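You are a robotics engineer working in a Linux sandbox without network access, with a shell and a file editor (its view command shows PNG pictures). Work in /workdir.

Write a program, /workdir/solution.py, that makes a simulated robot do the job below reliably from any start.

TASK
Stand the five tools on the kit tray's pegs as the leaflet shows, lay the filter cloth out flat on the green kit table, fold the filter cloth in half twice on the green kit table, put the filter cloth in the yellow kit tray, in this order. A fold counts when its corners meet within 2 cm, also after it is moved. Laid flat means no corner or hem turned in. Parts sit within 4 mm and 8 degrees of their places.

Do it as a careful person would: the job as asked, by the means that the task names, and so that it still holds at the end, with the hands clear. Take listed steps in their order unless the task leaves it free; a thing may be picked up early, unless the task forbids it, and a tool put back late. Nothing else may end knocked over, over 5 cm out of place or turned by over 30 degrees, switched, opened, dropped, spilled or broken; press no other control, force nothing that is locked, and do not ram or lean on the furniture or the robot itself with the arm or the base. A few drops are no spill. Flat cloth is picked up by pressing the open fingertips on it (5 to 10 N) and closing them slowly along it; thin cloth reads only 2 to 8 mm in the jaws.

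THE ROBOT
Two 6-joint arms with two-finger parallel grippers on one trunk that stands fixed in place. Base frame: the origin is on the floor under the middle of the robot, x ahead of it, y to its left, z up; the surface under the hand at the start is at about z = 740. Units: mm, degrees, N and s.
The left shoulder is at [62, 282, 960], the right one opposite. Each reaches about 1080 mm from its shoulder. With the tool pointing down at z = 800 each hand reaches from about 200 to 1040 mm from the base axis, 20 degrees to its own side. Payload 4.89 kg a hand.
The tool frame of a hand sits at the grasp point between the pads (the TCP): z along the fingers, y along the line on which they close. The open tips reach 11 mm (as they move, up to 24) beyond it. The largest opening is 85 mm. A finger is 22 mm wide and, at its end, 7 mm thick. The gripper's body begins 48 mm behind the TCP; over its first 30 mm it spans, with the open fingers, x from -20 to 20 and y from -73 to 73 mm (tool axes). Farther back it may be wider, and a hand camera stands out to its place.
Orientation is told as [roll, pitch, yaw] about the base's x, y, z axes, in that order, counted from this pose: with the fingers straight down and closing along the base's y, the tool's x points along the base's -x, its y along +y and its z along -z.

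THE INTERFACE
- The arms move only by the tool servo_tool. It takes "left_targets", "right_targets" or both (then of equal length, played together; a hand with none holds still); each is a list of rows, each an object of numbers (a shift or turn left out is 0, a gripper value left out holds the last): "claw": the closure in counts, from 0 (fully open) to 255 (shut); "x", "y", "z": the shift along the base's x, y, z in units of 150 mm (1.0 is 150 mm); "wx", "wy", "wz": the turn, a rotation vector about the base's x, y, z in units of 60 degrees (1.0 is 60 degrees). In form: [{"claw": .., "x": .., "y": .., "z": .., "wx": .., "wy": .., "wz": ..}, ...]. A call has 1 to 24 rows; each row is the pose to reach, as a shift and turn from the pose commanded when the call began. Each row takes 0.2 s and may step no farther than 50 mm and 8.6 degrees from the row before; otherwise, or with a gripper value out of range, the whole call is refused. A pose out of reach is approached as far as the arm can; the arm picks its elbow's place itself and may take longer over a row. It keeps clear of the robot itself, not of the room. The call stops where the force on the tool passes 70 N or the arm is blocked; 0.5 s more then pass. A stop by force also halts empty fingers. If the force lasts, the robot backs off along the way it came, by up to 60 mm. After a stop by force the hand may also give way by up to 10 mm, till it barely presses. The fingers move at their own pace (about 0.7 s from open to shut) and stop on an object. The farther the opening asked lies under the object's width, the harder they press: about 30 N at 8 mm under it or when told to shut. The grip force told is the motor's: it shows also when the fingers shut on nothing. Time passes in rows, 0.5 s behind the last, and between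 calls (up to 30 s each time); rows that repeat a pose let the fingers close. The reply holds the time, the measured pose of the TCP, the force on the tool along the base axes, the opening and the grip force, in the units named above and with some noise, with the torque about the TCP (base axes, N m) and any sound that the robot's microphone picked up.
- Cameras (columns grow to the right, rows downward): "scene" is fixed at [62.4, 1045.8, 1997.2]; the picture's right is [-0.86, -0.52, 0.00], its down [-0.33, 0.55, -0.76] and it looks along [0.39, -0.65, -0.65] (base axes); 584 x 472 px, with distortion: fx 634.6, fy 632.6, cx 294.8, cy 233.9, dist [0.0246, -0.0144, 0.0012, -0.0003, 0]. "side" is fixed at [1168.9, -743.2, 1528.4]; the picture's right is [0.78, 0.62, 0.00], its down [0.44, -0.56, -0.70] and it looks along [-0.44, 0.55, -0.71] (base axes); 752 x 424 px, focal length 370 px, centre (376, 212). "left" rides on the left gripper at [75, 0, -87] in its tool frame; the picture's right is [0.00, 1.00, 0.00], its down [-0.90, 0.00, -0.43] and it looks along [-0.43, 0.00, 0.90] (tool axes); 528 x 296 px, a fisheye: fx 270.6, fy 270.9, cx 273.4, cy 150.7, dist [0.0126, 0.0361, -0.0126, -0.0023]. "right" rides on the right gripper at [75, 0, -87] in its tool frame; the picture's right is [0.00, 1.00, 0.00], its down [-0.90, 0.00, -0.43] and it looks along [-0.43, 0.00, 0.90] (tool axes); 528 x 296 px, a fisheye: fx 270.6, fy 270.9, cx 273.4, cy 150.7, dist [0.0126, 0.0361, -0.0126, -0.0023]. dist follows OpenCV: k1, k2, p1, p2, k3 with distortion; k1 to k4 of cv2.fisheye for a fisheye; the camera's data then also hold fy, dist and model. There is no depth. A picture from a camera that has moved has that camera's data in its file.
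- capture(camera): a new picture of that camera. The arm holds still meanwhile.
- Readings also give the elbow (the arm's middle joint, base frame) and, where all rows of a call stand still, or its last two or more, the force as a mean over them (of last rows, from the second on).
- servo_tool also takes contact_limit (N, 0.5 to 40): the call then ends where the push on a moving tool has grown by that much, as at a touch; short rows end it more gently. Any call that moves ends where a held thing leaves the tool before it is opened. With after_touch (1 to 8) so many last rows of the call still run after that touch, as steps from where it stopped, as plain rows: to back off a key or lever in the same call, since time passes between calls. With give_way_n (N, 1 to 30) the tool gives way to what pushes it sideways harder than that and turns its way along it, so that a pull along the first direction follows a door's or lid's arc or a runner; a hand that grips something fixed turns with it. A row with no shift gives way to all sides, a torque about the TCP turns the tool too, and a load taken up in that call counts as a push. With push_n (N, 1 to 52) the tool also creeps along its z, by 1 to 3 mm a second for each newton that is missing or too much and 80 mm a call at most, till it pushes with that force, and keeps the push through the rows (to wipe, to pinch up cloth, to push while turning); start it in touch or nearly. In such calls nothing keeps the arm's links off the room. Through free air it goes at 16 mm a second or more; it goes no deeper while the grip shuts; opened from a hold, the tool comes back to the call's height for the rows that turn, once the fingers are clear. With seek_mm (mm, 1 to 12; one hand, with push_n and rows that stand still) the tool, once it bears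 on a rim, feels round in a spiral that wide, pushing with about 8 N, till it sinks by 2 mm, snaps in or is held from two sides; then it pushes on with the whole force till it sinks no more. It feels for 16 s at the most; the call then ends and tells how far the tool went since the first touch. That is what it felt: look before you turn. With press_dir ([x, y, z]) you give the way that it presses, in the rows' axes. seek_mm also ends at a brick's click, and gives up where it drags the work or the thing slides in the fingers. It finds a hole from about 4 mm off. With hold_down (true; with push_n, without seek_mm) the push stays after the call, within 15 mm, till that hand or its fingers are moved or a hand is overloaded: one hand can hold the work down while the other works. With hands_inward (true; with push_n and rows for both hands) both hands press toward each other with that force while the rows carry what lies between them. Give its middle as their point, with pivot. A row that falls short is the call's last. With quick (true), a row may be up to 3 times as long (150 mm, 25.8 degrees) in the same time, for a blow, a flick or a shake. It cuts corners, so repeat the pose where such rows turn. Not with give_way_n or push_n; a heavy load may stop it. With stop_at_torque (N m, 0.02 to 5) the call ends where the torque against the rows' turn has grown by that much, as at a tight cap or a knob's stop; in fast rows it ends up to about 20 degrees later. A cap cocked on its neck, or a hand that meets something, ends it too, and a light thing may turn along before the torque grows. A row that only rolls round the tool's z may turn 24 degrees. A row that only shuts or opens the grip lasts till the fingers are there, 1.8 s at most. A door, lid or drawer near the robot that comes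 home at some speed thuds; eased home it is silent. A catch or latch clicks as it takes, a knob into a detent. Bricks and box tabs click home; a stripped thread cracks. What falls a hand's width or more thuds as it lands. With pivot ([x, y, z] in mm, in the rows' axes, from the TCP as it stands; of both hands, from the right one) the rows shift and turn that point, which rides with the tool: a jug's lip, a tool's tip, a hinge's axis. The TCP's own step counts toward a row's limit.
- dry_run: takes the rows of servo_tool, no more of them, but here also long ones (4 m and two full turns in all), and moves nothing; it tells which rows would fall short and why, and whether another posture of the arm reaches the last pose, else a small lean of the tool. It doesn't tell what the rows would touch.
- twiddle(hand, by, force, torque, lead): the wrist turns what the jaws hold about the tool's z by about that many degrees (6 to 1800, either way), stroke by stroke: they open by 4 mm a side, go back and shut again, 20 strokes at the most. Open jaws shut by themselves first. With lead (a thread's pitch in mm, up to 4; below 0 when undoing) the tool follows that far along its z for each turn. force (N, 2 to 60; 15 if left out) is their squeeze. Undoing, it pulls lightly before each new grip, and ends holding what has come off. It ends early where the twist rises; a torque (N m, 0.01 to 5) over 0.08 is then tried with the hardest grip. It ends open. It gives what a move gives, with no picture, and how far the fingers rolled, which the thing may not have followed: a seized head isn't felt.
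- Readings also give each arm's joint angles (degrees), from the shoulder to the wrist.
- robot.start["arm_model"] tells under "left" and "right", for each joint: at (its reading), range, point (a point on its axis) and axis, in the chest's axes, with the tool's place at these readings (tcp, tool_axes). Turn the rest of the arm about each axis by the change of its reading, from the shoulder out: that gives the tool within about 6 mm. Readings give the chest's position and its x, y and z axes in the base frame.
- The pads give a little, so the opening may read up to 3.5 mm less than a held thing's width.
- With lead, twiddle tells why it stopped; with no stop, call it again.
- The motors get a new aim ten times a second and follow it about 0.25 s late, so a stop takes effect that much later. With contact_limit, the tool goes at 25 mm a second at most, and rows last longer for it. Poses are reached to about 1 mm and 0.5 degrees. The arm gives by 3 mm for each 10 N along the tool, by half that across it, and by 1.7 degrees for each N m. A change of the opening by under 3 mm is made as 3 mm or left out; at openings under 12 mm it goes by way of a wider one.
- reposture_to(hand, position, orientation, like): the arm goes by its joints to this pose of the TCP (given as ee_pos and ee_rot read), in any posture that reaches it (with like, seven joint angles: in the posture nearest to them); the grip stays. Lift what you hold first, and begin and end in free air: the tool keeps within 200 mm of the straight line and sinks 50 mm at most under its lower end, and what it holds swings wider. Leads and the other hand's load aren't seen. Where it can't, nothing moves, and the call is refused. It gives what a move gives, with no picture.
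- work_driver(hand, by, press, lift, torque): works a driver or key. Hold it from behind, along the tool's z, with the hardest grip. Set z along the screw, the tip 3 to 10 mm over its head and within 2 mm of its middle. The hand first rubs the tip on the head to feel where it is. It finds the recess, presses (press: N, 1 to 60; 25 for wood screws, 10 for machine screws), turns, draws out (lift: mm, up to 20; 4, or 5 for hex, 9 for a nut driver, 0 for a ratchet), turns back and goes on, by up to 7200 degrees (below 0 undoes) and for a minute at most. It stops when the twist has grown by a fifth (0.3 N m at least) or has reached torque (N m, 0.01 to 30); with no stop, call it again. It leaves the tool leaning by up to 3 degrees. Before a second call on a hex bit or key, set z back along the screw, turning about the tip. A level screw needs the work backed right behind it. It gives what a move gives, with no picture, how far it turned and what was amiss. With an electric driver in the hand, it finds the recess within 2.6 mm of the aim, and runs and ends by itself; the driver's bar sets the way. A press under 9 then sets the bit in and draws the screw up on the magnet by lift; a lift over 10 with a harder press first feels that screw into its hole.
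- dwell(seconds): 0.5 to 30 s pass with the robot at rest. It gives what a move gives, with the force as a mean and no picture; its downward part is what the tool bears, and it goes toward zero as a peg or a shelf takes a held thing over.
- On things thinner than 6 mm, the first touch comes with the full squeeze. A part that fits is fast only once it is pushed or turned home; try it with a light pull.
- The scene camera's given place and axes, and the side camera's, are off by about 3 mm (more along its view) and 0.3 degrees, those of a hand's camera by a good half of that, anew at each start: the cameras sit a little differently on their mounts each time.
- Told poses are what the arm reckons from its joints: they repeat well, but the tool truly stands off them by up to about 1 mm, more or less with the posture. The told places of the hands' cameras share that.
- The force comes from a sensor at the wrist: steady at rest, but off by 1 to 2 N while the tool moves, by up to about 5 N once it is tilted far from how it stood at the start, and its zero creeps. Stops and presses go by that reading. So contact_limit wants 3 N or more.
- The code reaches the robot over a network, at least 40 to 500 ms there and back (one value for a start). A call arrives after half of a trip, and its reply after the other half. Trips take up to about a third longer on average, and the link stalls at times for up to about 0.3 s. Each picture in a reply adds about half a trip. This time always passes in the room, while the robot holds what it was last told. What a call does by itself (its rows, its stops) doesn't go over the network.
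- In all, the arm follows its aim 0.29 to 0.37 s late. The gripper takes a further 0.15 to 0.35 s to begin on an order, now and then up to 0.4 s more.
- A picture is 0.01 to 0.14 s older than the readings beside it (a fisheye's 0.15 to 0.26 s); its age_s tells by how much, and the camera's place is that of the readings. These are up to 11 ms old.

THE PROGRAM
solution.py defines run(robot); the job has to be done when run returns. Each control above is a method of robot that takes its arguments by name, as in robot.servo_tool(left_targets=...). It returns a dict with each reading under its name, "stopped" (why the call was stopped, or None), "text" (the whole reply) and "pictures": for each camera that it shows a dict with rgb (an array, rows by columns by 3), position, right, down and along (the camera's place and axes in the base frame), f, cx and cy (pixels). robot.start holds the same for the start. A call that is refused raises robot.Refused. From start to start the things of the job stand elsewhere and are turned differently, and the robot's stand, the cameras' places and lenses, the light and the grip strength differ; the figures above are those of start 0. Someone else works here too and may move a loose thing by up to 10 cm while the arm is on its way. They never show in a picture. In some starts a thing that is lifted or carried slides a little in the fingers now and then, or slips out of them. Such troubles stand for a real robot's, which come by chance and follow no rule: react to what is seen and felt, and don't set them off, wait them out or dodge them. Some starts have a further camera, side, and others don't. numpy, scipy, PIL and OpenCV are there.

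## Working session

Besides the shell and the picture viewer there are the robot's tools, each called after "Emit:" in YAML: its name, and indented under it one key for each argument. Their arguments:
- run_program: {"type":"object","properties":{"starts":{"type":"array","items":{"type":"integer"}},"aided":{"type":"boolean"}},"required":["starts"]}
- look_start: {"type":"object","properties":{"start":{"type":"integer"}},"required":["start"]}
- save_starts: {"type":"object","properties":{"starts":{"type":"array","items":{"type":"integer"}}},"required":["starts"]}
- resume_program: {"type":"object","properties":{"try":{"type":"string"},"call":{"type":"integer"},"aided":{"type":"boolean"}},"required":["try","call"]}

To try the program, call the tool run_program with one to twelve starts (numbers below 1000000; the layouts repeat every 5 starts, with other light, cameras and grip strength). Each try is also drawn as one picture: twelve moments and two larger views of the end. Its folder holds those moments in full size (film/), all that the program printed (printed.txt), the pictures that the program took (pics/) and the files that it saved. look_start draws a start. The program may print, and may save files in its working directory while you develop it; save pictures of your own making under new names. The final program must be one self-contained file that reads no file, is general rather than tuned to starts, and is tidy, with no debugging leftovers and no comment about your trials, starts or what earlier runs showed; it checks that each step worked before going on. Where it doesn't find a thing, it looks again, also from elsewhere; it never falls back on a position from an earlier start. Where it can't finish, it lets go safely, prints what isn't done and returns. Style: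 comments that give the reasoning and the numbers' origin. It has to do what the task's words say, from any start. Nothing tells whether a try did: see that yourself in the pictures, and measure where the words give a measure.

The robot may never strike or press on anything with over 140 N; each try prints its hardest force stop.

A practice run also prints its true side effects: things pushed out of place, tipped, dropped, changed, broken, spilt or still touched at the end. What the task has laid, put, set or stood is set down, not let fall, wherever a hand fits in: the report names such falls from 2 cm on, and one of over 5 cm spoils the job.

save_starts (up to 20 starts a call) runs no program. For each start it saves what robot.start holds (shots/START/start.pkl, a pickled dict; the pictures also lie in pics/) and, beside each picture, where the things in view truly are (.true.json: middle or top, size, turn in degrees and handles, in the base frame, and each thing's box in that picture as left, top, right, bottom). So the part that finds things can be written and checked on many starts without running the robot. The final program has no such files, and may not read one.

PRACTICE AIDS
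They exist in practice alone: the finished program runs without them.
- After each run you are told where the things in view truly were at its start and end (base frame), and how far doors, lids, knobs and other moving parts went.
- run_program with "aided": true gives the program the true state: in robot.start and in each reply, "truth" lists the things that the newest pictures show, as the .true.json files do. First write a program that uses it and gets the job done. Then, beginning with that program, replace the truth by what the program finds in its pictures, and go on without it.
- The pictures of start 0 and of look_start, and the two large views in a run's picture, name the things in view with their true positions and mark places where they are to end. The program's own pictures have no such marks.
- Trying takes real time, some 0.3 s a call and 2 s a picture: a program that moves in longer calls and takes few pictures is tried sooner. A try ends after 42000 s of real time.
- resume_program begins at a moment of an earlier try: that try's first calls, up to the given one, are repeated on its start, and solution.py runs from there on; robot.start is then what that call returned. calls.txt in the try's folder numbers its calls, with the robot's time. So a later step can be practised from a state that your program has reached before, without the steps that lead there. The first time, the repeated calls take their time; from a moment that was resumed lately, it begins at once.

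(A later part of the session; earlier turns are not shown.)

```bash
cd /workdir && sed -n 1,420p src/55_clothwork.py
```

```text
# --------------------------------------------------------------------------
# The cloth's steps.  Hung from two points, the cloth sheds every fold that the fingers don't hold,
# and the table's edge combs it out.  So each laying shows better places to take it for the next.
# --------------------------------------------------------------------------
# The cloth's sides after 0, 1 and 2 folds.
FOLDED = np.array([(LONG, SHORT), (SHORT, LONG / 2), (LONG / 2, SHORT / 2)])
# The flaw of a stack of corners that are about 17 mm apart.
FANNED = 250.0
# A corner that is taken along its bisector is held this far from its tip.
EAR = 55.0
# Upright and side by side, the hands reach this far ahead.
UPRIGHT_REACH = 875.0
# The open cloth keeps this far from the table's edge, so that its near corners show and can be pinched.
MARGIN = 20.0
# The half that ends up on top comes out some 4 mm the longer, so the crease is set off toward it.
CREASE_OFFSET = 2.0
# Folded once and twice, the cloth stands out this far over the table's edge and droops by less than 10 mm.
OVERHANGS = (26.0, 32.0)


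def corner_grip(tip, end):
    """The spot and the outer finger's bearing for a corner at the first (-1) or last (1) end of an edge, or alone (0)."""
    way = tip.way - 45 * end
    return tip.point - (HEM if end else EAR) * heading(way) - end * INSET * heading(way + 90), way


class ClothWork:
    def __init__(self, bench):
        self.bench = bench
        self.rig = bench.rig
        self.hands = ClothHands(bench)
        self.near = None
        self.in_bin = True
        # Where the bin stood, and whether it still has to make room.
        self.bin_home = None
        self.cramped = True
        # How many folds have been made since the cloth was seen flat.
        self.folds = 0
        # Which way the sides now face by which it was held, back to the last laying that opened it further.
        self.tried = []
        # The share of the cloth that lay open at each look, and what was done to it since it was last laid.
        self.shares = []
        self.wiped = []
        self.drawn_in = 0

    def tray_side(self):
        return self.bench.tray.solid(self.bench.tray.place)[..., 1].max()

    def lane(self):
        """Where the cloth is hung up to be opened: midway between tray and bin, and not left of the robot."""
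        box = self.bench.bin
        y = 0.0 if box.place is None else (self.tray_side() + box.solid(box.place)[..., 1].min()) / 2
        return np.array([self.bench.front + 100, min(y, 0.0)])

    # ---- looking ----

    def overview(self, follow=True):
        """The outline from as close as the cloth's size allows, by two views in which the fingers hide different parts."""
        bench, pictures = self.bench, []
        ahead, aside, height = ((100, 95, 280), (-10, 70, 215), (20, 50, 150))[self.folds]
        x = np.clip(self.near[0] + ahead, bench.front + 100, bench.front + 145)
        hand = "left" if self.near[1] > 20 else "right"
        for side in (-1, 1):
            pos = above((x, self.near[1] + side * aside), height)
            bench.travel_alone(hand, pos, within_reach(hand, pos, facing(30 * side, -14)), gap=0.0)
            pictures.append(self.rig.picture(hand))
        if hand == "right":
            bench.gauge_front(pictures[0])
        bench.follow_boxes(pictures)
        outline = Outline(bench, pictures, self.near, bench.floor(self.near) + 1 + 3 * self.folds)
        if not follow:
            return outline
        off, self.near = abs(outline.middle[1] - self.near[1]), outline.middle
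        return outline if off < 100 else self.overview()

    def search(self):
        """Find the cloth anywhere on the table, by what it hides at the height of a heap's girth."""
        bench = self.bench
        near = self.near if self.near is not None else bench.heap[0][:2] if bench.heap is not None else MEETING
        try:
            outline = Outline(bench, bench.look_over(2), near, 25.0)
        except Trouble:
            outline = Outline(bench, bench.look_over(len(LOOKOUTS)), near)
        self.near = outline.middle
        return outline

    def folds_seen(self, outline):
        """Whether the outline is that of the cloth flat or neatly folded, as it should be by now."""
        _, sides, corners = outline.rectangle()
        excess = sides - FOLDED[self.folds]
        fill = len(outline.cells) * CELL ** 2 / sides.prod()
        print("folds", self.folds, "excess", excess, "fill %.3f" % fill, "flaws", [int(c.flaw) for c in corners], _)  # DBG
        # Halves that miss each other by 20 mm make a side 10 mm too long.
        return (np.abs(excess).max() < 9 and fill > (0.96 if self.folds else 0.975)
                and max(tip.flaw for tip in corners) < (FANNED if self.folds else CLEAN))

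    # ---- taking hold ----

    def plan_corners(self, corners, turn=0.0):
        wishes = {hand: corner_grip(*corner) for hand, corner in corners.items()}
        # Both fingers have to stand on the bare table, and a tip at its edge is only where the cloth hangs over.
        points = np.array([spot + out * heading(way) for spot, way in wishes.values() for out in (0, SPAN)])
        nearest = min(*points[:, 0], *(tip.point[0] for tip, _ in corners.values()))
        if nearest < self.bench.front + 6 or self.bench.room(points).min() < 20:
            return np.inf, None
        return self.hands.plan_grips(wishes, turn=turn, pivot=self.lane())

    def take_corners(self, corners, turn=0.0):
        """Pinch {hand: (tip, end)}, after a last look at each from close by."""
        _, rots = self.plan_corners(corners, turn)
        self.bench.travel({hand: reaching(hand, above(tip.point - 25 * heading(tip.way), 60), rots[hand], MAX_GAP)
                           for hand, (tip, _) in corners.items()}, MAX_GAP)
        spots, ways = {}, {}
        for hand, (tip, end) in corners.items():
            outline = Outline(self.bench, [self.rig.picture(hand)], tip.point)
            seen = outline.corner(tip.point, tip.way)
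            print(hand, "corner", tip.point, int(tip.way), int(tip.flaw), "->", seen.point, int(seen.way), int(seen.flaw))  # DBG
            if np.linalg.norm(outline.cells - tip.point, axis=1).min() > 45:
                raise Trouble("the cloth is no longer where it was")
            if seen.flaw > 1.5 * CLEAN or dist(seen.point, tip.point) > 10:
                seen = tip
            spots[hand], ways[hand] = corner_grip(tip._replace(point=seen.point), end)
        self.hands.pinch(spots, rots, ways)

    def take_heap(self):
        """Take a fold of the heap, as high up as there is one, and well away from any wall under it."""
        bench, outline = self.bench, self.search()
        bench.heap = None
        hand = "left" if outline.middle[1] > -120 else "right"
        cells, depth = outline.cells, outline.depths
        walls = np.min([box_distance(place, half, cells) for place, half, _ in bench.obstacles()], axis=0)
        far = np.linalg.norm(cells - arm_base(hand)[:2], axis=1) - 890
        spot = cells[np.argmax(np.minimum(depth, 45) + 2 * np.minimum(walls, 50) - 0.3 * np.maximum(far, 0))]
        rot = reaching(hand, above(spot, 100), facing(outward(hand, spot)))[1]
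        bench.travel_alone(hand, *tips_at(above(spot, 100), rot), gap=52.0, lowest=130)
        picture = self.rig.picture(hand)
        seen = picture.sample(picture.classes, level(cells[depth > depth.max() / 2][None], 25))
        print("heap bare", np.isin(seen, [GREEN, BLUE]).sum() / max((seen != HIDDEN).sum(), 1))  # DBG
        if np.isin(seen, [GREEN, BLUE]).sum() > 0.2 * (seen != HIDDEN).sum():
            raise Trouble("the cloth is no longer where it was")
        for height in (40.0, 20.0):
            self.rig.move(hand, *tips_at(above(spot, height), rot), contact_limit=TOUCH)
            self.rig.jaws({hand: 0.0})
            if self.rig.gap(hand) > ONE_LAYER:
                # On a thick fold the fingers stop at a light squeeze; shut anew from close by, they give their full one.
                for gap in (self.rig.gap(hand) + 4.5, 0.0):
                    self.rig.jaws({hand: gap})
                self.hands.held[hand], self.hands.outer[hand] = (above(spot, height), rot), 1.0
                break
            self.rig.jaws({hand: 52.0})
        else:
            self.hands.pinch({hand: spot}, {hand: rot})
        return cells

    def empty_bin(self):
        box = self.bench.bin
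        self.bench.gauge_box(box)
        cells = self.take_heap()
        if self.bin_home is None:
            self.bin_home = box.place
        if box.place is not None and box_distance(box.place, box.half, cells).min() < 0:
            self.hands.lift_out(cells)
        self.in_bin = False

    def make_room(self):
        """The open cloth barely fits between tray and bin, so the bin waits at the table's left end meanwhile."""
        bench = self.bench
        if bench.bin.place is not None:
            aside = min(GRID[bench.top][:, 1].max() - 30 - bench.bin.half[1], 400.0)
            bench.slide_bin(np.array([bench.front + 360, aside, 0.0]))
        self.cramped = False

    def put_bin_back(self):
        return self.bin_home is None or self.bench.slide_bin(self.bin_home)

    # ---- opening it ----

    def lay_in_line(self):
        """The one holding hand lays the cloth out along the table's front, toward the tray."""
        hand, = self.hands.held
        end = np.array([self.bench.front + 130, self.tray_side() + 110])
        self.bench.park(OTHER[hand])
        self.hands.touch_down(-90, end, 400.0, rots={hand: facing(0)}, low=14.0, flatter=1.2)
        self.hands.release(hand)
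        self.near, self.tried, self.drawn_in = end + (0, 140), [], 0

    def lay_open(self, way, side):
        """Hang the cloth between the hands, and lay it out away from the robot (0) or toward it (180).

        `side` is the length of the side that they hold, or None if it is no whole side.
        """
        hands, front, y = self.hands, self.bench.front, self.lane()[1]
        turn = yawed(90 - bearing(hands.held["left"][0] - hands.held["right"][0]))
        rots = {hand: turn * rot for hand, (_, rot) in hands.held.items()}
        height = LONG + SHORT - (side or SHORT) - HEM + 22
        hands.lead(hands.station(self.lane(), 0.85 * height), hands.station(self.lane(), height, 90, rots))
        if side is None or hands.width() < side - 2 * INSET - 7:
            hands.stretch(max(LONG, hands.width() + 10))
        depth = LONG + SHORT - (side or (LONG if hands.width() > SHORT else SHORT))
        self.near, self.wiped, self.drawn_in = np.array([front + MARGIN + depth / 2, y]), [], 0

        def free(x):
            """Whether the hands, which may lean, can open there."""
            return all(clearance(self.bench.obstacles(), *hand_spheres(*tips_at(point, rot, SPAN), SPAN)) > 12
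                       for point, rot in hands.station(np.array([x + SPAN / 2 + 6, y]), 0).values())
        if way:
            hands.touch_down(way, np.array([front + MARGIN + HEM + 6, y]), depth - HEM, low=SWEEP)
        else:
            far = max(itertools.takewhile(free, np.linspace(front + 100, UPRIGHT_REACH, 15)), default=front + 100)
            steps = ((front - 35, depth - HEM), (front - 40, 80), (far, SWEEP))
            hands.lead(*(hands.station(np.array([x, y]), height) for x, height in steps))
        hands.settle(way)

    def relay(self, outline):
        """Lay the cloth anew by the best two places to hold it; gives whether there are any.

        Costs are in square mm of flaw.  A straight stretch as long as a side is most likely a free edge, above all
        where it last hung lowest; any other one is a fold or ends in a hem, but is better than two mere tips.
        A hem only falls open when the opposite side is held, so each side gets its turn.
        """
        holds = []
        for first, last, flaw in outline.sides():
            length = dist(first.point, last.point)
            side = LONG if length > SHORT + 8 else SHORT
            miss = abs(side - length)
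            holds.append((15 * min(miss, 40) + 3 * miss + 0.3 * flaw, (first, -1), (last, 1), side if miss < 16 else None))
        for first, last in itertools.permutations(outline.tips, 2):
            length = dist(corner_grip(first, 0)[0], corner_grip(last, 0)[0])
            if length > NARROWEST and left_of(last.point - first.point) @ (outline.middle - first.point) > -25:
                holds.append((1900 - 2 * length, (first, 0), (last, 0), None))
        plans = []
        for (cost, first, last, side), way in itertools.product(holds, (0, 180)):
            out = bearing(last[0].point - first[0].point) - 90
            apart = np.abs(wrap(out - np.array(self.tried)))
            cost += 3 * np.sum(180 - apart[-1:]) + 500 * np.sum(apart[:-1] < 45)
            if abs(wrap(way - out)) < 105:
                corners = dict(zip(HANDS if way else HANDS[::-1], (first, last)))
                plans.append((cost + first[0].flaw + last[0].flaw + 0.5 * way, corners, out, way, side))
        plans.sort(key=lambda plan: plan[0])
        print("plans", *[(int(p[0]), *[p[1][h][0].point.astype(int).tolist() for h in HANDS], p[1]["left"][1], *p[3:]) for p in plans[:4]])  # DBG
        for _, corners, out, way, side in plans:
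            turn = wrap(way - out)
            if self.plan_corners(corners, turn)[0] < 200:
                self.tried.append(out)
                self.take_corners(corners, turn)
                self.lay_open(way, side)
                self.tried = [out + turn for out in self.tried]
                return True
        return False

    def smooth(self, outline):
        """Wipe out corners and hems that are turned in by too little to fall open; gives whether there were any."""
        count = len(self.wiped)
        for point, way, depth in outline.notches():
            if depth > 34 or len(self.wiped) > min(count + 1, 5) or any(dist(point, other) < 50 for other in self.wiped):
                continue
            length = min(2 * depth + 30, 80.0)
            spot = point - (length + 4) * heading(way)
            cost, rots = min((self.hands.plan_grips({hand: (spot, way)}, length) for hand in HANDS), key=lambda plan: plan[0])
            print("wipe", point, int(way), int(depth), cost)  # DBG
            if rots:
                self.wiped.append(point)
                (hand, rot), = rots.items()
                self.hands.wipe(hand, spot, way, rot, length)
        return len(self.wiped) > count

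    def draw_in(self, outline):
        """Slide cloth that hangs over the table's edge onto the table, by its far corners; gives whether it did."""
        front, cells = self.bench.front, outline.cells
        cut, inner = cells[cells[:, 0] < front + 10, 1], cells[outline.depths > min(35, 0.8 * outline.depths.max())]
        if len(cut) < 8 or self.drawn_in == 2:
            return False
        # How far it hangs over follows from its far side and its full depth; a tip does so by half its width at most.
        depth = LONG if self.drawn_in or np.ptp(cells[:, 1]) < (LONG + SHORT) / 2 else SHORT
        by = np.array([MARGIN + np.clip(front + depth - cells[:, 0].max(), 0, min(np.ptp(cut) / 2, 45)), 0.0])
        spots = {hand: inner[np.argmax(inner @ (1, SIDE[hand]))] for hand in HANDS}
        if spots["left"][1] - spots["right"][1] < NARROWEST - 20:
            spots = {"right": inner[np.argmax(inner[:, 0] - np.abs(inner[:, 1] - cut.mean()))]}
        print("draw in", by, spots)  # DBG
        self.hands.slide(spots, by, {hand: facing(-90) for hand in spots})
        self.near, self.drawn_in = self.near + by, self.drawn_in + 1
        return True

    def open_further(self, outline):
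        share = len(outline.cells) * CELL ** 2 / (LONG * SHORT)
        if self.draw_in(outline) or share > 0.87 and self.smooth(outline):
            return
        if share > max(self.shares, default=0.0) + 0.04:
            self.tried = self.tried[-1:]
        self.shares.append(share)
        # Folds that four layings have not undone are shaken up by a fresh start.
        stuck = len(self.shares) > 4 and max(self.shares[-4:]) < min(max(self.shares[:-4]) + 0.02, 0.87)
        if stuck or not self.relay(outline):
            self.shares = []
            self.take_heap()

    # ---- folding and stowing ----

    def fold_once(self, outline):
        """Both hands lift the cloth by its midline, so that the halves hang together, and lay it down."""
        hands = self.hands
        place, sides, _ = outline.rectangle()
        way = wrap(place[2] - 45, 180) + 45
        across = heading(wrap(way - 45, 180) + 135)
        spots = {hand: place[:2] - CREASE_OFFSET * heading(way) + SIDE[hand] * (sides[1] / 2 - INSET - 2) * across
                 for hand in HANDS}
        _, rots = hands.plan_grips({hand: (spot, way) for hand, spot in spots.items()})
        if rots is None:
            raise Trouble("the fingers can't get at the cloth's midline")
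        self.bench.travel({hand: tips_at(above(spots[hand], 45), rots[hand], SPAN) for hand in HANDS}, SPAN)
        hands.pinch(spots, rots)
        self.folds, self.near = 1, np.array([min(place[0], self.bench.front + 165), place[1]])
        hands.touch_down(way, self.near + (LONG / 4 - SPAN / 2) * heading(way), (LONG - SPAN) / 2)
        hands.sweep_off(way)

    def fold_again(self, outline):
        """A pinch would crumple the two layers apart.

        So one end is slid out over the table's edge, taken there by its faces, and laid over on the other end.
        """
        hands, front = self.hands, self.bench.front
        place, (length, width), _ = outline.rectangle()
        self.near = np.array([front - OVERHANGS[0] + length / 2, self.tray_side() + 190])
        for _ in range(3):
            along = wrap(place[2] - 135, 180) + 135
            # The hands stand on a diagonal, since one straight behind the other would touch its wrist.
            hands.slide({hand: place[:2] + SIDE[hand] * 95 * heading(along - 42) for hand in HANDS}, self.near - place[:2],
                        {hand: facing(along - 135 - 45 * SIDE[hand]) for hand in HANDS}, gap=30.0, turn=180 - along)
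            place, (seen, _), _ = self.overview(follow=False).rectangle()
            way = wrap(place[2], 180)
            place[:2] -= (length - seen) / 2 * heading(way)
            print("slid", place - np.r_[self.near, 0])  # DBG
            if abs(place[0] - self.near[0]) + abs(way) * np.radians(width / 2) < 5:
                break
        else:
            raise Trouble("the cloth does not slide to the table's edge")
        start = place[:2] - (place[0] - front + EDGE_GAP) * heading(way)
        half = dist(start, place[:2]) + EDGE_RETREAT
        spots = {hand: start + (0, SIDE[hand] * (width / 2 - INSET - 2)) for hand in HANDS}
        # The cameras stand out to the sides, and the wrists lean apart.
        rots = {hand: facing(-90 * SIDE[hand], 8) for hand in HANDS}
        hands.take_edge(spots, rots, TWO_LAYERS)
        self.folds, self.near = 2, place[:2] + length / 4 * heading(way)

        def station(ahead, height, lean=0.0):
            return hands.station(place[:2] + ahead * heading(way), height,
                                 rots={hand: facing(0, lean) * rot for hand, rot in rots.items()})
        # The crease forms under the top of the arc.  Its loop takes up some 16 mm.
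        hands.lead(station(4 - half, 25, 50), station(-0.55 * half, 0.7 * half, 20), station(0, half), speed=120)
        hands.lead(station(0.55 * half, 0.6 * half), station(half - 19, 24), station(half - 16, 12), speed=120)
        hands.sweep_off(way)

    def stow(self, outline):
        """The fold is slid out over the table's edge and taken by its faces, so that no layer can shift."""
        bench, hands = self.bench, self.hands
        place, sides, _ = outline.rectangle()
        y, askew = place[1], wrap(place[2] - 90, 180)
        by = np.array([bench.front - OVERHANGS[1] + sides[1] / 2 - place[0], 0.0])
        hands.slide({"right": place[:2]}, by, {"right": facing(askew)}, gap=70.0, turn=-askew)
        hands.take_edge({"right": np.array([bench.front - EDGE_GAP, y])}, {"right": facing(-90)}, FOUR_LAYERS)
        # The cloth is laid in over the tray's left wall, and ends in the middle of its compartment.
        tray, hanging = bench.tray.place, sides[1] - OVERHANGS[1] + EDGE_GAP
        wall, upright = bench.tray.half[1], facing(tray[2])
        self.near = from_frame(tray, COMPARTMENT)
        steps = [(wall + 75, hanging + 33), (wall, 100), (wall - 52, 55), (wall - 102, 42), (sides[1] / 2 - hanging, 16)]
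        stations = [hands.station(from_frame(tray, (COMPARTMENT[0], aside)), height, rots={"right": upright})
                    for aside, height in steps]
        hands.lead(hands.station(np.array([bench.front + 10, y]), 45, rots={"right": facing(-90, 40, 0)}),
                   hands.station(np.array([bench.front + 80, y]), hanging + 33, rots={"right": facing(-90)}), stations[0],
                   speed=150)
        hands.lead(*stations[1:], speed=150)
        hands.sweep_off(tray[2] - 90)

    # ---- the whole step ----

    def recover(self):
        """Hands on the table let go; of hands in the air, one keeps the cloth, to lay it out anew."""
        rig, hands = self.rig, self.hands
        hands.held = {hand: (rig.tips(hand), rig.rot(hand)) for hand in hands.held}
        if self.in_bin:
            for hand in list(hands.held):
                rig.move(hand, *reaching(hand, above(self.near, 90), facing(outward(hand, self.near))), contact_limit=TUG)
                hands.release(hand)
        elif any(point[2] > TABLE_Z + 25 for point, _ in hands.held.values()):
            self.folds = 0
            keeper = next((hand for hand in HANDS if hand in hands.held and rig.gap(hand) > ONE_LAYER), None)
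            for hand in set(hands.held) - {keeper}:
                hands.release(hand)
        elif hands.held:
            hands.unpinch()
        if not hands.held:
            self.search()

    def advance(self):
        """Look at the cloth and take it one step on; gives whether it is seen folded in the tray."""
        if self.in_bin:
            self.empty_bin()
        if self.hands.held:
            self.lay_in_line()
        if self.cramped:
            self.make_room()
        outline = self.overview()
        if not self.folds_seen(outline):
            if self.folds:
                self.folds = 0
                raise Trouble("the fold has come out askew")
            self.open_further(outline)
        elif self.folds == 2 and self.bench.floor(outline.middle):
            return True
        else:
            (self.fold_once, self.fold_again, self.stow)[self.folds](outline)
        return False

    def finish(self):
        """Lay the cloth flat, fold it twice and stow it; gives whether that worked."""
        troubled, in_vain = False, 0
        for _ in range(45):
            try:
                if troubled:
```

```bash
cd /workdir && sed -n 420,440p src/55_clothwork.py; cat src/60_run.py; cat src/45_outline.py; cat dev/exp.py; cat dev/mk.sh dev/whole.sh dev/c2.sh
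```

```text
                if troubled:
                    self.recover()
                troubled = False
                if self.advance():
                    return True
            except Trouble as trouble:
                print(f"filter cloth: {trouble}")
                troubled = True
                in_vain += isinstance(trouble, Beyond)
                if in_vain == 3:
                    break
        return False

# --------------------------------------------------------------------------
# The job.
# --------------------------------------------------------------------------
def free_hands(rig):
    """Lower what a hand may still hold, and let go."""
    for hand in HANDS:
        if rig.squeeze(hand) > 1 and rig.gap(hand) > ONE_LAYER:
            rig.move(hand, above(rig.pos(hand), 30), speed=25, contact_limit=TOUCH)
            rig.jaws({hand: min(rig.gap(hand) + 30, MAX_GAP)})


def run(robot):
    bench = Bench(Rig(robot))
    tool_work, cloth_work = ToolWork(bench), ClothWork(bench)
    off_their_pegs, stowed, tidy = bench.tools, False, False
    try:
        try:
            bench.survey()
        except Trouble:
            bench.survey(len(LOOKOUTS))
        off_their_pegs = tool_work.stand_all()
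        stowed = cloth_work.finish()
        off_their_pegs = tool_work.misplaced()
    except Trouble as trouble:
        print(f"giving up: {trouble}")
    try:
        free_hands(bench.rig)
        tidy = cloth_work.put_bin_back()
        bench.travel(PARKED)
    except Trouble as trouble:
        print(f"the hands are not clear: {trouble}")
    for tool in off_their_pegs:
        print(f"not done: the {tool.name} is not seen on its peg")
    if not stowed:
        print("not done: the filter cloth is not seen folded in the tray")
    if not tidy:
        print("not done: the cloth bin is not seen back in its place")

# --------------------------------------------------------------------------
# Seeing the cloth.  Its folds hardly show, so all is read from its outline.
# --------------------------------------------------------------------------
# The filter cloth's sides, as measured when it lies flat.
LONG, SHORT = 352.0, 293.0
CELL = 2.0
CELLS = np.stack(np.meshgrid(np.arange(540, 1140, CELL), np.arange(-760, 560, CELL), indexing="ij"), -1)
# A jutting point of the outline: where, which way, and by how many square mm it is off a right-angled corner.
Tip = collections.namedtuple("Tip", "point way flaw")
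# A turned-in corner takes away some 300 square mm at least; a wavy hem makes up to 130.
CLEAN = 150.0
# The two hands need this much room to work side by side.
NARROWEST = 190.0


def inside_box(box, points):
    """How deep points lie in a rectangle (x, y, yaw, length, width)."""
    return -box_distance(box[:3], box[3:] / 2, points)


class Outline:
    """The patch of the table that the cloth covers; `near` tells it from the leaflet, which is as pale."""

    def __init__(self, bench, pictures, near, height=1.0):
        seen = np.array([picture.sample(picture.classes, level(CELLS, height)) for picture in pictures])
        pale, other = (np.isin(seen, colours).sum(axis=0) for colours in ([BEIGE, GREY], [BLUE, YELLOW]))
        bare = (seen == GREEN).any(axis=0) | (other >= np.maximum(pale, 1))
        rows, columns = np.moveaxis(np.round((CELLS - GRID[0, 0]) / GRID_STEP).astype(int), -1, 0)
        on_table = bench.top[rows, columns] & (CELLS[..., 0] > bench.front + RIM + 2)
        labels, count = ndimage.label(ndimage.binary_opening((pale > 0) & ~bare & on_table, np.ones((4, 4))))
        patches = [i for i, size in enumerate(np.bincount(labels.ravel())) if i and size * CELL ** 2 > 3000]
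        if not patches:
            raise Trouble("the cloth is not in sight")
        self.mask = labels == min(patches, key=lambda i: np.linalg.norm(CELLS[labels == i] - near, axis=1).min())
        self.mask = ndimage.binary_fill_holes(ndimage.binary_dilation(self.mask, iterations=2) & (pale > 0) & ~bare & on_table)
        self.cells = CELLS[self.mask]
        self.depths = ndimage.distance_transform_edt(self.mask)[self.mask] * CELL
        self.middle = self.cells.mean(axis=0)
        # 1 for cloth, -1 for none, 0 where no picture tells.
        self.votes = np.where(self.mask, 1.0, -1.0 * bare)

    def _fit(self, inside, window, start, steps):
        """Fit a shape, given by how deep points lie inside it; gives its numbers and the area that it gets wrong."""
        near = window & (self.votes != 0)
        points, votes = CELLS[near], self.votes[near]

        def cover(numbers):
            return np.clip(0.5 + inside(numbers, points) / CELL, 0, 1)
        best = climb(lambda numbers: cover(numbers) @ votes, start, steps, 5)
        return best, np.abs(cover(best) - (votes > 0)).sum() * CELL ** 2

    def corner(self, point, way, steps=(4, 4, 8)):
        """The right-angled corner that fits best near a guess."""
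        def inside(tip, points):
            return ((tip[:2] - points) @ np.array([heading(tip[2] - 45), heading(tip[2] + 45)]).T).min(axis=-1)
        tip, flaw = self._fit(inside, box_distance(point - 14 * heading(way), 38.0, CELLS) < 0, [*point, way], steps)
        # A tip that is cut off is the plainest sign of a turned-in corner, so it counts twice.
        return Tip(tip[:2], tip[2], flaw + np.linalg.norm(self.cells - tip[:2], axis=1).min() ** 2)

    def tips(self):
        """The places where cloth fills the least of a circle about the outline."""
        contours, _ = cv2.findContours(self.mask.astype(np.uint8), cv2.RETR_EXTERNAL, cv2.CHAIN_APPROX_NONE)
        columns, rows = max(contours, key=len)[:, 0].T
        disc = cv2.getStructuringElement(cv2.MORPH_ELLIPSE, (31, 31)).astype(np.float32)
        filled = cv2.filter2D((self.votes >= 0).astype(np.float32), -1, disc / disc.sum())[rows, columns]
        filled = np.minimum(filled, 0.05 + cv2.filter2D(self.mask.astype(np.float32), -1, disc / disc.sum())[rows, columns])
        jutting = (filled == ndimage.minimum_filter1d(filled, 31, mode="wrap")) & (filled < 0.43)
        tips = []
        for point in CELLS[rows[jutting], columns[jutting]]:
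            if all(dist(point, tip.point) > 20 for tip in tips):
                behind = self.cells[np.linalg.norm(self.cells - point, axis=1) < 40].mean(axis=0)
                tips.append(self.corner(point, bearing(point - behind)))
        return tips

    def rectangle(self):
        """The nearest rectangle: its place, with the yaw of its longer side, its sides, and its four corners."""
        middle, sides, yaw = cv2.minAreaRect(self.cells.astype(np.float32))
        found, _ = self._fit(inside_box, box_distance(middle, 0.75 * max(sides), CELLS) < 0,
                             [*middle, yaw + 90 * (sides[1] > sides[0]), max(sides), min(sides)], [2, 2, 1, 4, 4])
        return found[:3], found[3:], self._corners_of(found, [(1, 1), (-1, 1), (-1, -1), (1, -1)])

    def _corners_of(self, box, signs):
        """A clean corner is fitted for itself; a turned-in one is put where the box has it."""
        guesses = [(from_frame(box, sign * box[3:] / 2), box[2] + bearing(sign)) for sign in signs]
        return [tip if tip.flaw < 1.5 * CLEAN and dist(tip.point, guess[0]) < 14 else self.corner(*guess, steps=(0, 0, 0))
                for guess, tip in zip(guesses, itertools.starmap(self.corner, guesses))]

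    def sides(self):
        """The long straight stretches: their first and last corner and their flaw; the cloth lies to their left."""
        depth, seen = 60.0, []
        for first, last in itertools.permutations(self.tips, 2):
            span = last.point - first.point
            middle = (first.point + last.point) / 2 + depth / 2 * left_of(unit(span))
            strip = np.r_[middle, bearing(span), np.linalg.norm(span), depth]
            if strip[3] < NARROWEST or self.mask[inside_box(strip, CELLS) > 0].mean() < 0.75:
                continue
            window = box_distance(np.r_[from_frame(strip, (0, -35)), strip[2]], strip[3:] / 2 + (60, 20), CELLS) < 0
            strip, flaw = self._fit(inside_box, window, strip, [4, 4, 2, 8, 0])
            if flaw < 2200 and NARROWEST < strip[3] < LONG + 12 and all(dist(strip[:2], other) > 40 for other in seen):
                seen.append(strip[:2])
                yield *self._corners_of(strip, [(-1, -1), (1, -1)]), flaw

    def notches(self):
        """Where nearly open cloth falls short of its full size: the points of that, the ways out and the depths."""
        place, _, corners = self.rectangle()
        border = [tip.point for tip in corners if tip.flaw > CLEAN]
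        border += [from_frame(place, np.multiply(point, (LONG, SHORT)) / 2)
                   for along in (-0.8, 0.0, 0.8) for end in (-1, 1) for point in ((along, end), (end, along))]
        for point in border:
            apart = np.linalg.norm(self.cells - point, axis=1)
            if apart.min() > (5 if any(point is tip.point for tip in corners) else 8):
                yield point, bearing(point - self.cells[apart < apart.min() + 10].mean(axis=0)), apart.min()

def rep(c=None):
    c=c or ('side' if 'side' in SPY.start['pictures'] or HASSIDE else 'scene')
    C=cloth(c)
    if C is not None:
        t=[t for t in SPY.truth if t['name']=='filter cloth'][0]
        _print(SPY.n,(C-[0,0,740]).astype(int).tolist(),'spread',int(max(dist(a,b) for a in C for b in C)),t['lies_open'],t['top_z']-740,'gaps',SPY.last['left_finger_gap'],SPY.last['right_finger_gap'])
    return C
HASSIDE=False
def watch(cls,*names,cam=None):
    for n in names:
        def w(self,*a,_f=getattr(cls,n),**k):
            try: return _f(self,*a,**k)
            finally: _print(_f.__name__,end=' '); rep(cam)
        setattr(cls,n,w)
def quick(robot,tray,mount,bin,near,folds):
    rig,b=setup(robot,tray,mount,False); b.bin.place=np.array(bin,float); b.front=599.
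    b.top=(GRID[...,0]>603)&(GRID[...,1]>-736)&(GRID[...,1]<536)
    for t in b.tools: t.place=np.r_[b.peg(t),ToolWork(b).wanted_yaw(t)]
    c=ClothWork(b); c.near=np.array(near,float); c.in_bin=False; c.folds=folds; return c
def snap(rig,side=False):
    for h in HANDS: rig.picture(h)
    if side: rep()
def base42(robot,near=(750,-36),folds=0):
    c=quick(robot,(805,-424,0),[1.278,1.222,0.779,0.156,-0.056,-0.017],(959,379,0),near,folds)
    c.cramped=False; c.bin_home=np.array([1068.4,120.1,-13.8]); return c
def closeup(c,p,yaws=(0,90,-90),hand=None,h=35):
    p=np.array(p[:2],float); hand=hand or ('left' if p[1]>-40 else 'right')
    for yaw in yaws:
        pos=above(p+35*heading(yaw),h+15); c.bench.travel_alone(hand,pos,within_reach(hand,pos,facing(yaw))); c.rig.picture(hand)
#!/bin/bash
# usage: dev/mk.sh < main   -> solution.py = src + dbg + main
cd /workdir; cat src/*.py dev/dbg.py dev/exp.py - > solution.py; python3 -m py_compile solution.py; date
#!/bin/bash
/workdir/dev/mk.sh <<E
LIMIT=${1:-3600}; REPEAT=${2:-4}
_run=run
def run(robot):
    _run(spy(robot))
E
#!/bin/bash
# shortest cloth log
cat /workdir/runs/$(printf %03d $1)_start${2:-*}/log.txt | sed -n '/take_heap\|overview/,$p' | grep -E "^#|PIC.*overview|pinch<|lift_out|draw_free|take_edge|slide<|stopped|leant|wipe" | awk '/PIC.*overview/{c++; if(c%2) next} {print}' | grep -v -E "pinch<.* g(39|40)\." | sed 's/array//g; s/ F\[[^]]*\]//g; s/overview<advance//; s/np.float64//g' | cut -c1-${W:-165}
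```

```bash
cd /workdir && cat src/30_world.py
```

```text
# --------------------------------------------------------------------------
# The bench: what stands where, and how the hands get about without touching it.
# --------------------------------------------------------------------------
# The tray's own x points from the cloth's compartment to the pegs; measured from close pictures.
PEGS = np.array([(113.0, y) for y in (100.0, 55.7, 2.0, -51.4, -97.3)])
PEG_TOP, TRAY_FLOOR, TRAY_WALL = 25.5, 4.0, 30.0
COMPARTMENT = np.array([-43.0, 0.0])
BIN_RIM = 16.0
# The green mat ends this far short of the table's edge.
RIM = 4.0
# Places from which the hands look over the table (TCP x, y, height), nearest first.
LOOKOUTS = [{"left": (730, 200, 290), "right": (730, -420, 290)},
            {"left": (770, 380, 270), "right": (700, -90, 270)},
            {"left": (690, 40, 250), "right": (770, -560, 270)}]
PARKED = {"left": (above((580, 460), 250), facing(0)), "right": (above((600, -520), 250), facing(0))}
# All of the table top that the arms can reach, as a grid.
GRID_STEP = 6.0
GRID = np.stack(np.meshgrid(np.arange(480, 1200, GRID_STEP), np.arange(-860, 660, GRID_STEP), indexing="ij"), -1)


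def level(points, height):
    """Points of the table top, raised to a height."""
    points = np.asarray(points, float)
    return np.concatenate([points, np.full(points.shape[:-1] + (1,), TABLE_Z + height)], -1)


def from_frame(place, points):
    ahead = heading(place[2])
    return np.asarray(place[:2]) + np.asarray(points) @ np.array([ahead, left_of(ahead)])


def box_distance(place, half, points):
    """Distance of points from a rectangle on the table, or a disc if `half` is one number; negative inside."""
    if np.ndim(half) == 0:
        return np.linalg.norm(points - np.asarray(place[:2]), axis=-1) - half
    ahead = heading(place[2])
    beyond = np.abs((points - np.asarray(place[:2])) @ np.array([ahead, left_of(ahead)]).T) - half
    return np.linalg.norm(np.maximum(beyond, 0.0), axis=-1) + np.minimum(beyond.max(axis=-1), 0.0)


def clearance(obstacles, centres, radii):
    """The least distance between spheres and upright boxes (place, half size, height)."""
    least = 1000.0
    for place, half, height in obstacles:
        aside = box_distance(place, half, centres[:, :2])
        over = centres[:, 2] - TABLE_Z - height
        apart = np.hypot(np.maximum(aside, 0), np.maximum(over, 0)) + np.minimum(np.maximum(aside, over), 0)
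        least = min(least, float((apart - radii).min()))
    return least


def find_peg(picture, guess, reach=9.0):
    """The middle of the peg top near a guess, or None.  The top is a bright disc, 27 mm wide."""
    span = np.arange(-reach - 20, reach + 20.1, 0.5)
    patch = np.asarray(guess) + np.stack(np.meshgrid(span, span, indexing="ij"), -1)
    light = picture.sample(np.ascontiguousarray(picture.tint[..., 1]), level(patch, PEG_TOP), smooth=True)
    yellow = picture.sample(picture.classes, level(patch, PEG_TOP)) == YELLOW
    radius = np.hypot(*np.meshgrid(*[np.arange(-18, 18.1, 0.5)] * 2))
    disc, ring = radius < 13, (radius > 15) & (radius < 18)
    contrast = cv2.filter2D(np.log(light + 20), -1, disc / disc.sum() - ring / ring.sum())
    contrast[cv2.filter2D(yellow.astype(np.float32), -1, (radius < 15) / (radius < 15).sum()) < 0.97] = 0
    contrast[np.linalg.norm(patch - guess, axis=-1) > reach] = 0
    peak = np.unravel_index(contrast.argmax(), contrast.shape)
    if contrast[peak] < 0.1:
        return None
    # Along each ray the top ends where it first gets a tenth darker; a circle is fitted to these ends.
    ways = np.array([heading(a) for a in range(0, 360, 6)])
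    radii = np.arange(8, 19, 0.2)
    rays = ndimage.map_coordinates(light, np.moveaxis(peak + 2 * ways[:, None] * radii[:, None], -1, 0), order=1)
    darker = rays < 0.9 * np.median(rays[:, :8])
    ends = (ways * radii[darker.argmax(axis=1)][:, None])[darker.any(axis=1)]
    if len(ends) < 30:
        return None
    circle = optimize.least_squares(lambda c: np.linalg.norm(ends - c[:2], axis=1) - c[2], [0, 0, 13.5],
                                    loss="soft_l1", f_scale=0.5)
    good = 11.5 < circle.x[2] < 16 and np.median(np.abs(circle.fun)) < 0.8
    return patch[peak] + circle.x[:2] if good else None


class Bench:
    """What is known of the table and the things on it."""

    def __init__(self, rig):
        self.rig = rig
        self.tools = make_tools()
        self.tray = Thing("kit tray", loft((0, 157, 127, 2), (TRAY_WALL, 157, 127, 2)), [YELLOW], [([YELLOW], 0.3)])
        self.bin = Thing("cloth bin", loft((0, 110, 135, 2), (45, 110, 135, 2)), [BLUE], [([BLUE], 0.2)])
        self.front = None
        self.top = None
        self.green = np.zeros(GRID.shape[:2], bool)
        self.heap = None
        self.gauged = False

    # ---- getting about ----

    def obstacles(self, but=None):
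        boxes = [] if self.heap is None else [self.heap]
        for thing in [self.tray, self.bin, *self.tools]:
            if thing is but or thing.place is None:
                continue
            if thing not in self.tools:
                for side in np.array([(1, 0), (-1, 0), (0, 1), (0, -1)]):
                    wall = np.r_[from_frame(thing.place, side * (thing.half - 3)), thing.place[2]]
                    boxes.append((wall, np.where(side, 3.0, thing.half), thing.height))
                if thing is self.tray:
                    row = np.r_[from_frame(thing.place, (PEGS[0, 0], 0)), thing.place[2]]
                    boxes.append((row, thing.half - (PEGS[0, 0], 0), PEG_TOP))
            elif len(thing.place) == 3:
                boxes.append((thing.place, thing.half[0] if thing.round else thing.half, thing.height + TRAY_FLOOR))
            else:
                middle = from_frame(thing.place, [thing.height / 2, 0])
                boxes.append((np.r_[middle, thing.place[2]], np.array([thing.height / 2, thing.half[0]]), 56.0))
        return boxes

    def room(self, points, but=None):
        """How far points of the table top are from the nearest thing."""
        boxes = [(box.place, box.half, 0) for box in (self.tray, self.bin) if box.place is not None]
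        return np.min([box_distance(place, half, np.asarray(points)) for place, half, _ in boxes + self.obstacles(but)], axis=0)

    def route(self, hand, pos, rot, lowest=0.0):
        """Waypoints to a pose: up, across at the lowest height that clears everything, and down."""
        start, turned = self.rig.aim[hand]
        pos = np.asarray(pos, float)
        middle = (start + pos) / 2
        # The wrist must not roll through its end stop, which lies opposite the arm's own bearing.
        rolls = [wrap(bearing(tool_axes(r)[:, 1]) - 90 - outward(hand, p) - 10 * SIDE[hand])
                 for p, r in ((start, turned), (pos, rot))]
        if abs(rolls[0] - rolls[1]) > 150:
            halfway = facing(outward(hand, middle) + 10 * SIDE[hand] + np.mean(rolls))
        else:
            halfway = between((start, turned), (pos, rot), 0.5)[1]
        obstacles, gap = self.obstacles(), self.rig.gap(hand)
        for height in np.arange(max(lowest, 70.0), max(lowest, 190.0) + 1, 20.0):
            way = [(above(p, max(p[2] - TABLE_Z, height)), r) for p, r in ((start, turned), (middle, halfway), (pos, rot))]
            if all(clearance(obstacles, *hand_spheres(p, r, gap)) > 14 for p, r in poses_along(way)):
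                break
        return [(p, within_reach(hand, p, r, 3.0)) for p, r in way] + [(pos, rot)]

    def low_way(self, start, goal, tool):
        """Spots, 24 mm apart, that lead a tool round the other things and keep it off the table's edge."""
        radius = min(tool.half.max(), 28.0)
        inland = ndimage.distance_transform_edt(self.top) * GRID_STEP
        toll = 1 + np.clip(130 - inland, 0, None) ** 2 / 500 + 500.0 * (GRID[..., 0] > max(start[0], goal[0]) + 60)
        for place, half, height in self.obstacles(but=tool):
            apart = box_distance(place, half, GRID) - radius
            toll += (height / 45) ** 2 * (np.clip(40 - apart, 0, 35) ** 2 / 700 + 8.0 * (apart < 6))
        index = np.arange(toll.size).reshape(toll.shape)
        pairs = [(index[:-1], index[1:]), (index[:, :-1], index[:, 1:]),
                 (index[:-1, :-1], index[1:, 1:]), (index[:-1, 1:], index[1:, :-1])]
        first, second = (np.concatenate([pair[i].ravel() for pair in pairs]) for i in (0, 1))
        cells, toll = GRID.reshape(-1, 2), toll.ravel()
        cost = np.linalg.norm(cells[first] - cells[second], axis=1) * (toll[first] + toll[second])
        here, there = (np.linalg.norm(cells - p[:2], axis=1).argmin() for p in (start, goal))
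        graph = sparse.coo_matrix((cost, (first, second)), shape=(len(cells), len(cells)))
        _, onward = csgraph.dijkstra(graph, directed=False, indices=there, return_predecessors=True)
        way = [here]
        while way[-1] != there:
            way.append(onward[way[-1]])
        line = ndimage.uniform_filter1d(np.vstack([start[:2], start[:2], cells[way[1:-1]], goal, goal]), 3, axis=0)
        run = np.r_[0.0, np.linalg.norm(np.diff(line, axis=0), axis=1).cumsum()]
        marks = np.linspace(0.0, run[-1], 2 + int(run[-1] / 24))
        return np.stack([np.interp(marks, run, column) for column in line.T], -1)

    def travel(self, goals, gap=None, lowest=0.0):
        """Take empty hands to poses."""
        goals = {hand: goal for hand, goal in goals.items()
                 if dist(goal[0], self.rig.aim[hand][0]) > 0.3 or (goal[1] * self.rig.aim[hand][1].inv()).magnitude() > 0.01}
        routes = {hand: self.route(hand, *goal, lowest) for hand, goal in goals.items()}
        if len(routes) == 2 and self.rig.closest(routes) < 20:
            in_turn = [{hand: way + way[-1:] * len(way) if hand == first else [self.rig.aim[hand]] * len(way) + way
                        for hand, way in routes.items()} for first in HANDS]
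            routes = max(routes, *in_turn, key=lambda paths: round(self.rig.closest(paths)))
        stopped = routes and self.rig.follow(routes, gap=gap)
        if stopped:
            raise Trouble(stopped)

    def park(self, hand):
        self.travel({hand: PARKED[hand]})

    def travel_alone(self, hand, pos, rot, gap=MAX_GAP, lowest=0.0):
        """Take one hand to a pose and the other out of its way."""
        other = OTHER[hand]
        if dist(self.rig.aim[other][0][:2], pos[:2]) < 300 and dist(self.rig.aim[hand][0][:2], pos[:2]) < 250:
            self.park(other)
        self.travel({hand: (pos, rot), other: PARKED[other]}, gap, lowest)

    # ---- finding things ----

    def look_over(self, count):
        """Pictures of the table from so many lookouts per hand."""
        pictures = []
        for spots in LOOKOUTS[:count]:
            self.travel({hand: (above(spot, spot[2]), facing(0, -10)) for hand, spot in spots.items()}, MAX_GAP, 190)
            pictures += [self.rig.picture(hand) for hand in HANDS]
        return pictures

    def survey(self, count=2):
        """Find the table's outline, the tray, the bin and the tools afresh."""
        pictures = self.look_over(count)
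        seen = np.array([picture.sample(picture.classes, level(GRID, 0)) for picture in pictures])
        self.green |= ndimage.binary_opening((seen == GREEN).any(axis=0), iterations=2)
        labels, _ = ndimage.label(self.green)
        cells = np.argwhere(labels == 1 + np.bincount(labels.ravel(), minlength=2)[1:].argmax())
        if len(cells) < 2000:
            raise Trouble("the green table is not in sight")
        hull = cv2.convexHull(cells[:, ::-1].astype(np.int32))
        self.top = cv2.fillConvexPoly(np.zeros(labels.shape, np.uint8), hull, 1) > 0
        # The mat begins, on average, half a cell before its first cell.
        middle = np.abs(GRID[0, :, 1] + 100) < 300
        self.front = float(np.mean(GRID[self.top.argmax(axis=0)[middle], 0, 0])) - RIM - GRID_STEP / 2
        self.bin.place = self.find_box(self.bin, pictures)
        tray = self.find_box(self.tray, pictures)
        if tray is None:
            raise Trouble("the kit tray is not in sight")
        if tray is not self.tray.place:
            self.tray.place, self.gauged = tray, False
        for tool in self.tools:
            tool.place = self.find_tool(tool, pictures)
        self.heap = self.find_heap(pictures)
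        return pictures

    def find_heap(self, pictures):
        """A box round the heaped cloth: beige that hides the table, nearer to the bin than the leaflet is."""
        seen = np.array([picture.sample(picture.classes, level(GRID, 30.0)) for picture in pictures])
        covered = (seen == BEIGE).any(axis=0) & ~np.isin(seen, [GREEN, BLUE]).any(axis=0) & self.top
        labels, count = ndimage.label(ndimage.binary_opening(covered, iterations=2))
        patches = [cells for cells in (GRID[labels == i + 1] for i in range(count)) if len(cells) > 120]
        if not patches or self.bin.place is None:
            return None
        cells = min(patches, key=lambda cells: dist(cells.mean(axis=0), self.bin.place[:2]))
        middle, size, yaw = cv2.minAreaRect(cells.astype(np.float32))
        return np.r_[middle, yaw], np.array(size) / 2, 90.0

    def find_box(self, box, pictures, keep=0.93):
        """A box covers the cells at which no picture shows the table, neither at its foot nor at its rim."""
        seen = np.array([p.sample(p.classes, level(GRID, h)) for p in pictures for h in (0.0, box.height)])
        table = (seen == GREEN).any(axis=0)
        coloured = np.isin(seen, box.colours).any(axis=0) & ~table & self.top
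        labels, _ = ndimage.label(ndimage.binary_closing(coloured, iterations=2))
        cells = GRID[labels == 1 + np.bincount(labels.ravel(), minlength=2)[1:].argmax()]
        if len(cells) < 300:
            return None
        middle, _, yaw = cv2.minAreaRect(cells.astype(np.float32))
        near = np.linalg.norm(GRID - middle, axis=-1) < 300
        points, votes = GRID[near], (1.0 * coloured - table)[near]

        def score(place):
            return np.clip(0.5 - box_distance(place, box.half, points) / GRID_STEP, 0, 1) @ votes
        place = max((climb(score, [*middle, yaw + turn], [16, 16, 8], 6) for turn in (0, 90)), key=score)
        # A box that is seen only in part fits in more ways than one: it stays where it was if that fits as well.
        if box.place is not None and score(box.place) > keep * score(place):
            return box.place
        return np.r_[place[:2], wrap(place[2], 180)]

    def candidates(self, tool, pictures, heights):
        """Patches of the table over which, at these heights, the pictures show only the tool's colours."""
        seen = np.array([picture.sample(picture.classes, level(GRID, h)) for picture in pictures for h in heights])
        # One cell's leeway, as the cameras are off by a few mm and the crevice tool is thin.
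        fitting = ndimage.binary_dilation(np.isin(seen, tool.colours), np.ones((1, 3, 3))).sum(axis=0)
        likely = (fitting >= 0.8 * (seen != HIDDEN).sum(axis=0)) & np.isin(seen, tool.marks[0][0]).any(axis=0)
        likely &= self.top & (np.linalg.norm(np.abs(GRID) - ARM_BASE[:2], axis=-1) < 1150)
        if BLUE in tool.colours and self.bin.place is not None:
            likely &= box_distance(self.bin.place, self.bin.half, GRID) > 12
        labels, count = ndimage.label(likely)
        patches = [GRID[labels == i + 1] for i in range(count)]
        return sorted((cells for cells in patches if 3 <= len(cells) <= 500), key=len, reverse=True)[:6]

    def floor(self, xy):
        """The height of what a thing stands on there."""
        for box, height in ((self.tray, TRAY_FLOOR), (self.bin, 8.0)):
            if box.place is not None and box_distance(box.place, box.half, np.asarray(xy[:2])) < 0:
                return height
        return 0.0

    def find_tool(self, tool, pictures):
        """The place, standing or fallen, that explains the pictures best; None if none does."""
        def tried(guess, rounds):
            floor = self.floor(guess)
            views = sorted((p for p in pictures if p.sample(p.classes, level([[guess[:2]]], 20))[0, 0] != HIDDEN),
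                           key=lambda p: dist(p.origin, above(guess, 0)))[:2]
            place = tool.fit(views, guess, rounds=rounds, floor=floor)
            solid = tool.solid(place, floor)
            # A sliver that peeps out from behind a finger proves nothing.
            shown = max((np.mean(p.sample(p.classes, solid) != HIDDEN) for p in views), default=0.0)
            return tool.match(views, solid, tool.marks) * min(shown / 0.7, 1.0), place

        if tool.place is not None:
            quality, place = tried(tool.place, 5)
            if quality > 0.8:
                return place
        found = [] if tool.place is None else [(quality, place)]
        found += [tried([*cells.mean(axis=0), yaw], 3)
                  for cells in self.candidates(tool, pictures, tool.height * np.array([0.15, 0.45, 0.75]))
                  for yaw in ((0,) if tool.round else (0, 90))]
        quality, place = max(found, key=lambda item: item[0], default=(0.0, None))
        if quality < 0.8:
            for cells in self.candidates(tool, pictures, [18.0]):
                middle = cells.mean(axis=0)
                lengthwise = bearing(np.linalg.svd(cells - middle, full_matrices=False)[2][0])
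                for turn in (0, 90, 180, 270) if len(cells) > 25 else ():
                    foot = middle - 0.45 * tool.height * heading(lengthwise + turn)
                    worth, fallen = tried([*foot, lengthwise + turn, 90, 90, 0], 3)
                    found.append((worth - 0.05, fallen))
            quality, place = max(found, key=lambda item: item[0], default=(0.0, None))
        return tried(place, 6)[1] if quality > 0.6 else None

    def gauge_tray(self):
        """Place the tray by its pegs, seen with the wrist at three rolls.

        The camera's mounting error turns with the wrist and the pegs don't, so both come out.
        """
        in_tray = sum(tool.place is not None and self.floor(tool.place) == TRAY_FLOOR for tool in self.tools)
        height = 190 if in_tray else 120
        for flip in (0, 180):
            place = self.tray.place + [0, 0, flip]
            sights = []
            for roll in (-80, 0, 90):
                pos = above(from_frame(place, PEGS[2]) + 25 * heading(self.tray.place[2] + roll), height)
                self.travel_alone("right", pos, within_reach("right", pos, facing(self.tray.place[2] + roll)))
                picture = self.rig.picture("right")
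                for peg in PEGS:
                    found = find_peg(picture, from_frame(place, peg), 14.0)
                    if found is not None:
                        sights.append((picture, picture.project(above(found, PEG_TOP)), peg))
            if len(sights) >= max(len(PEGS) - in_tray, 1):
                break
        else:
            raise Trouble("the pegs are not in sight")
        # How far the tray's yaw and the mounting error may be off; the latter, once found, stays as it is.
        known = self.rig.mount_error["right"]
        spread = np.r_[2.0, np.repeat([2.0, 0.2], 3) * (0.1 if known.any() else 1.0)]

        def misfit(unknown):
            errors = [(unknown[2:] - np.r_[place[2], known]) / spread]
            for picture, pixel, peg in sights:
                picture.remount(unknown[3:])
                errors.append((picture.on_level(pixel, PEG_TOP) - from_frame(unknown[:3], peg)) / 0.4)
            return np.concatenate(errors)
        solved = optimize.least_squares(misfit, np.r_[place, np.zeros(6)], loss="soft_l1").x
        self.tray.place, self.rig.mount_error["right"] = solved[:3], solved[3:]
        self.gauged = True

    def gauge_box(self, box):
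        """Place the tray or the bin anew, by two views from above it."""
        if box.place is None:
            return
        hand, pictures = "left" if box.place[1] > 0 else "right", []
        for aside in (70, -70):
            pos = above((min(box.place[0], 800.0), box.place[1] + aside), 260)
            self.travel_alone(hand, pos, within_reach(hand, pos, facing(0)), gap=0.0)
            pictures.append(self.rig.picture(hand))
        found = self.find_box(box, pictures, keep=0.985)
        box.place = box.place if found is None else found

    def follow_boxes(self, pictures):
        """Find the tray or the bin again if the table shows where it stood."""
        for box in (self.tray, self.bin):
            if box.place is not None:
                cells = level(GRID[box_distance(box.place, box.half, GRID) < -8][None], 0)
                if np.any([picture.sample(picture.classes, cells) == GREEN for picture in pictures], axis=0).sum() > 25:
                    self.gauge_box(box)

    def gauge_front(self, picture):
        """Place the table's front edge more finely, by a picture from above it."""
        xs, ys = self.front + np.arange(-15, 25, 0.5), picture.origin[1] + np.arange(-200, 201, 5.0)
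        seen = picture.sample(picture.classes, level(np.stack(np.meshgrid(xs, ys, indexing="ij"), -1), 0))
        plain = (seen[0] != HIDDEN) & (seen[0] != GREEN) & (seen[-10:] == GREEN).all(axis=0)
        if plain.sum() > 10:
            self.front = float(np.median(xs[(seen[:, plain] == GREEN).argmax(axis=0)])) - RIM

    def slide_bin(self, goal):
        """Slide the empty bin to a place, by the rim that faces the robot; gives whether it is seen there."""
        rig, box = self.rig, self.bin

        def pose(place, height):
            depth, yaw = box.half[int(abs(wrap(box.place[2], 180)) > 45)], wrap(box.place[2], 90) + place[2] - box.place[2]
            return reaching("left", above(place[:2] - (depth - BIN_RIM / 2) * heading(yaw), box.height + height), facing(yaw - 90))
        for tries_left in (2, 1, 0):
            self.gauge_box(box)
            off = np.r_[goal[:2] - box.place[:2], wrap(goal[2] - box.place[2], 90)]
            print("bin", box.place, off)  # DBG
            there = np.hypot(*off[:2]) < 20 and abs(off[2]) < 10
            if there or not tries_left:
                return there
            self.travel_alone("left", *pose(box.place, 12), gap=BIN_RIM + 40)
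            if not rig.move("left", *pose(box.place, -18), contact_limit=TOUCH):
                rig.jaws({"left": BIN_RIM - 8})
                rig.follow({"left": [pose(box.place + share * off, -18) for share in np.linspace(0.2, 1, 5)]}, speed=120)
                rig.jaws({"left": BIN_RIM + 30})
                box.place = box.place + off
            rig.shift("left", 40 * UP)

    def peg(self, tool):
        return from_frame(self.tray.place, PEGS[self.tools.index(tool)])

    def on_peg(self, tool):
        return tool.place is not None and len(tool.place) == 3 and dist(tool.place[:2], self.peg(tool)) < 12
```

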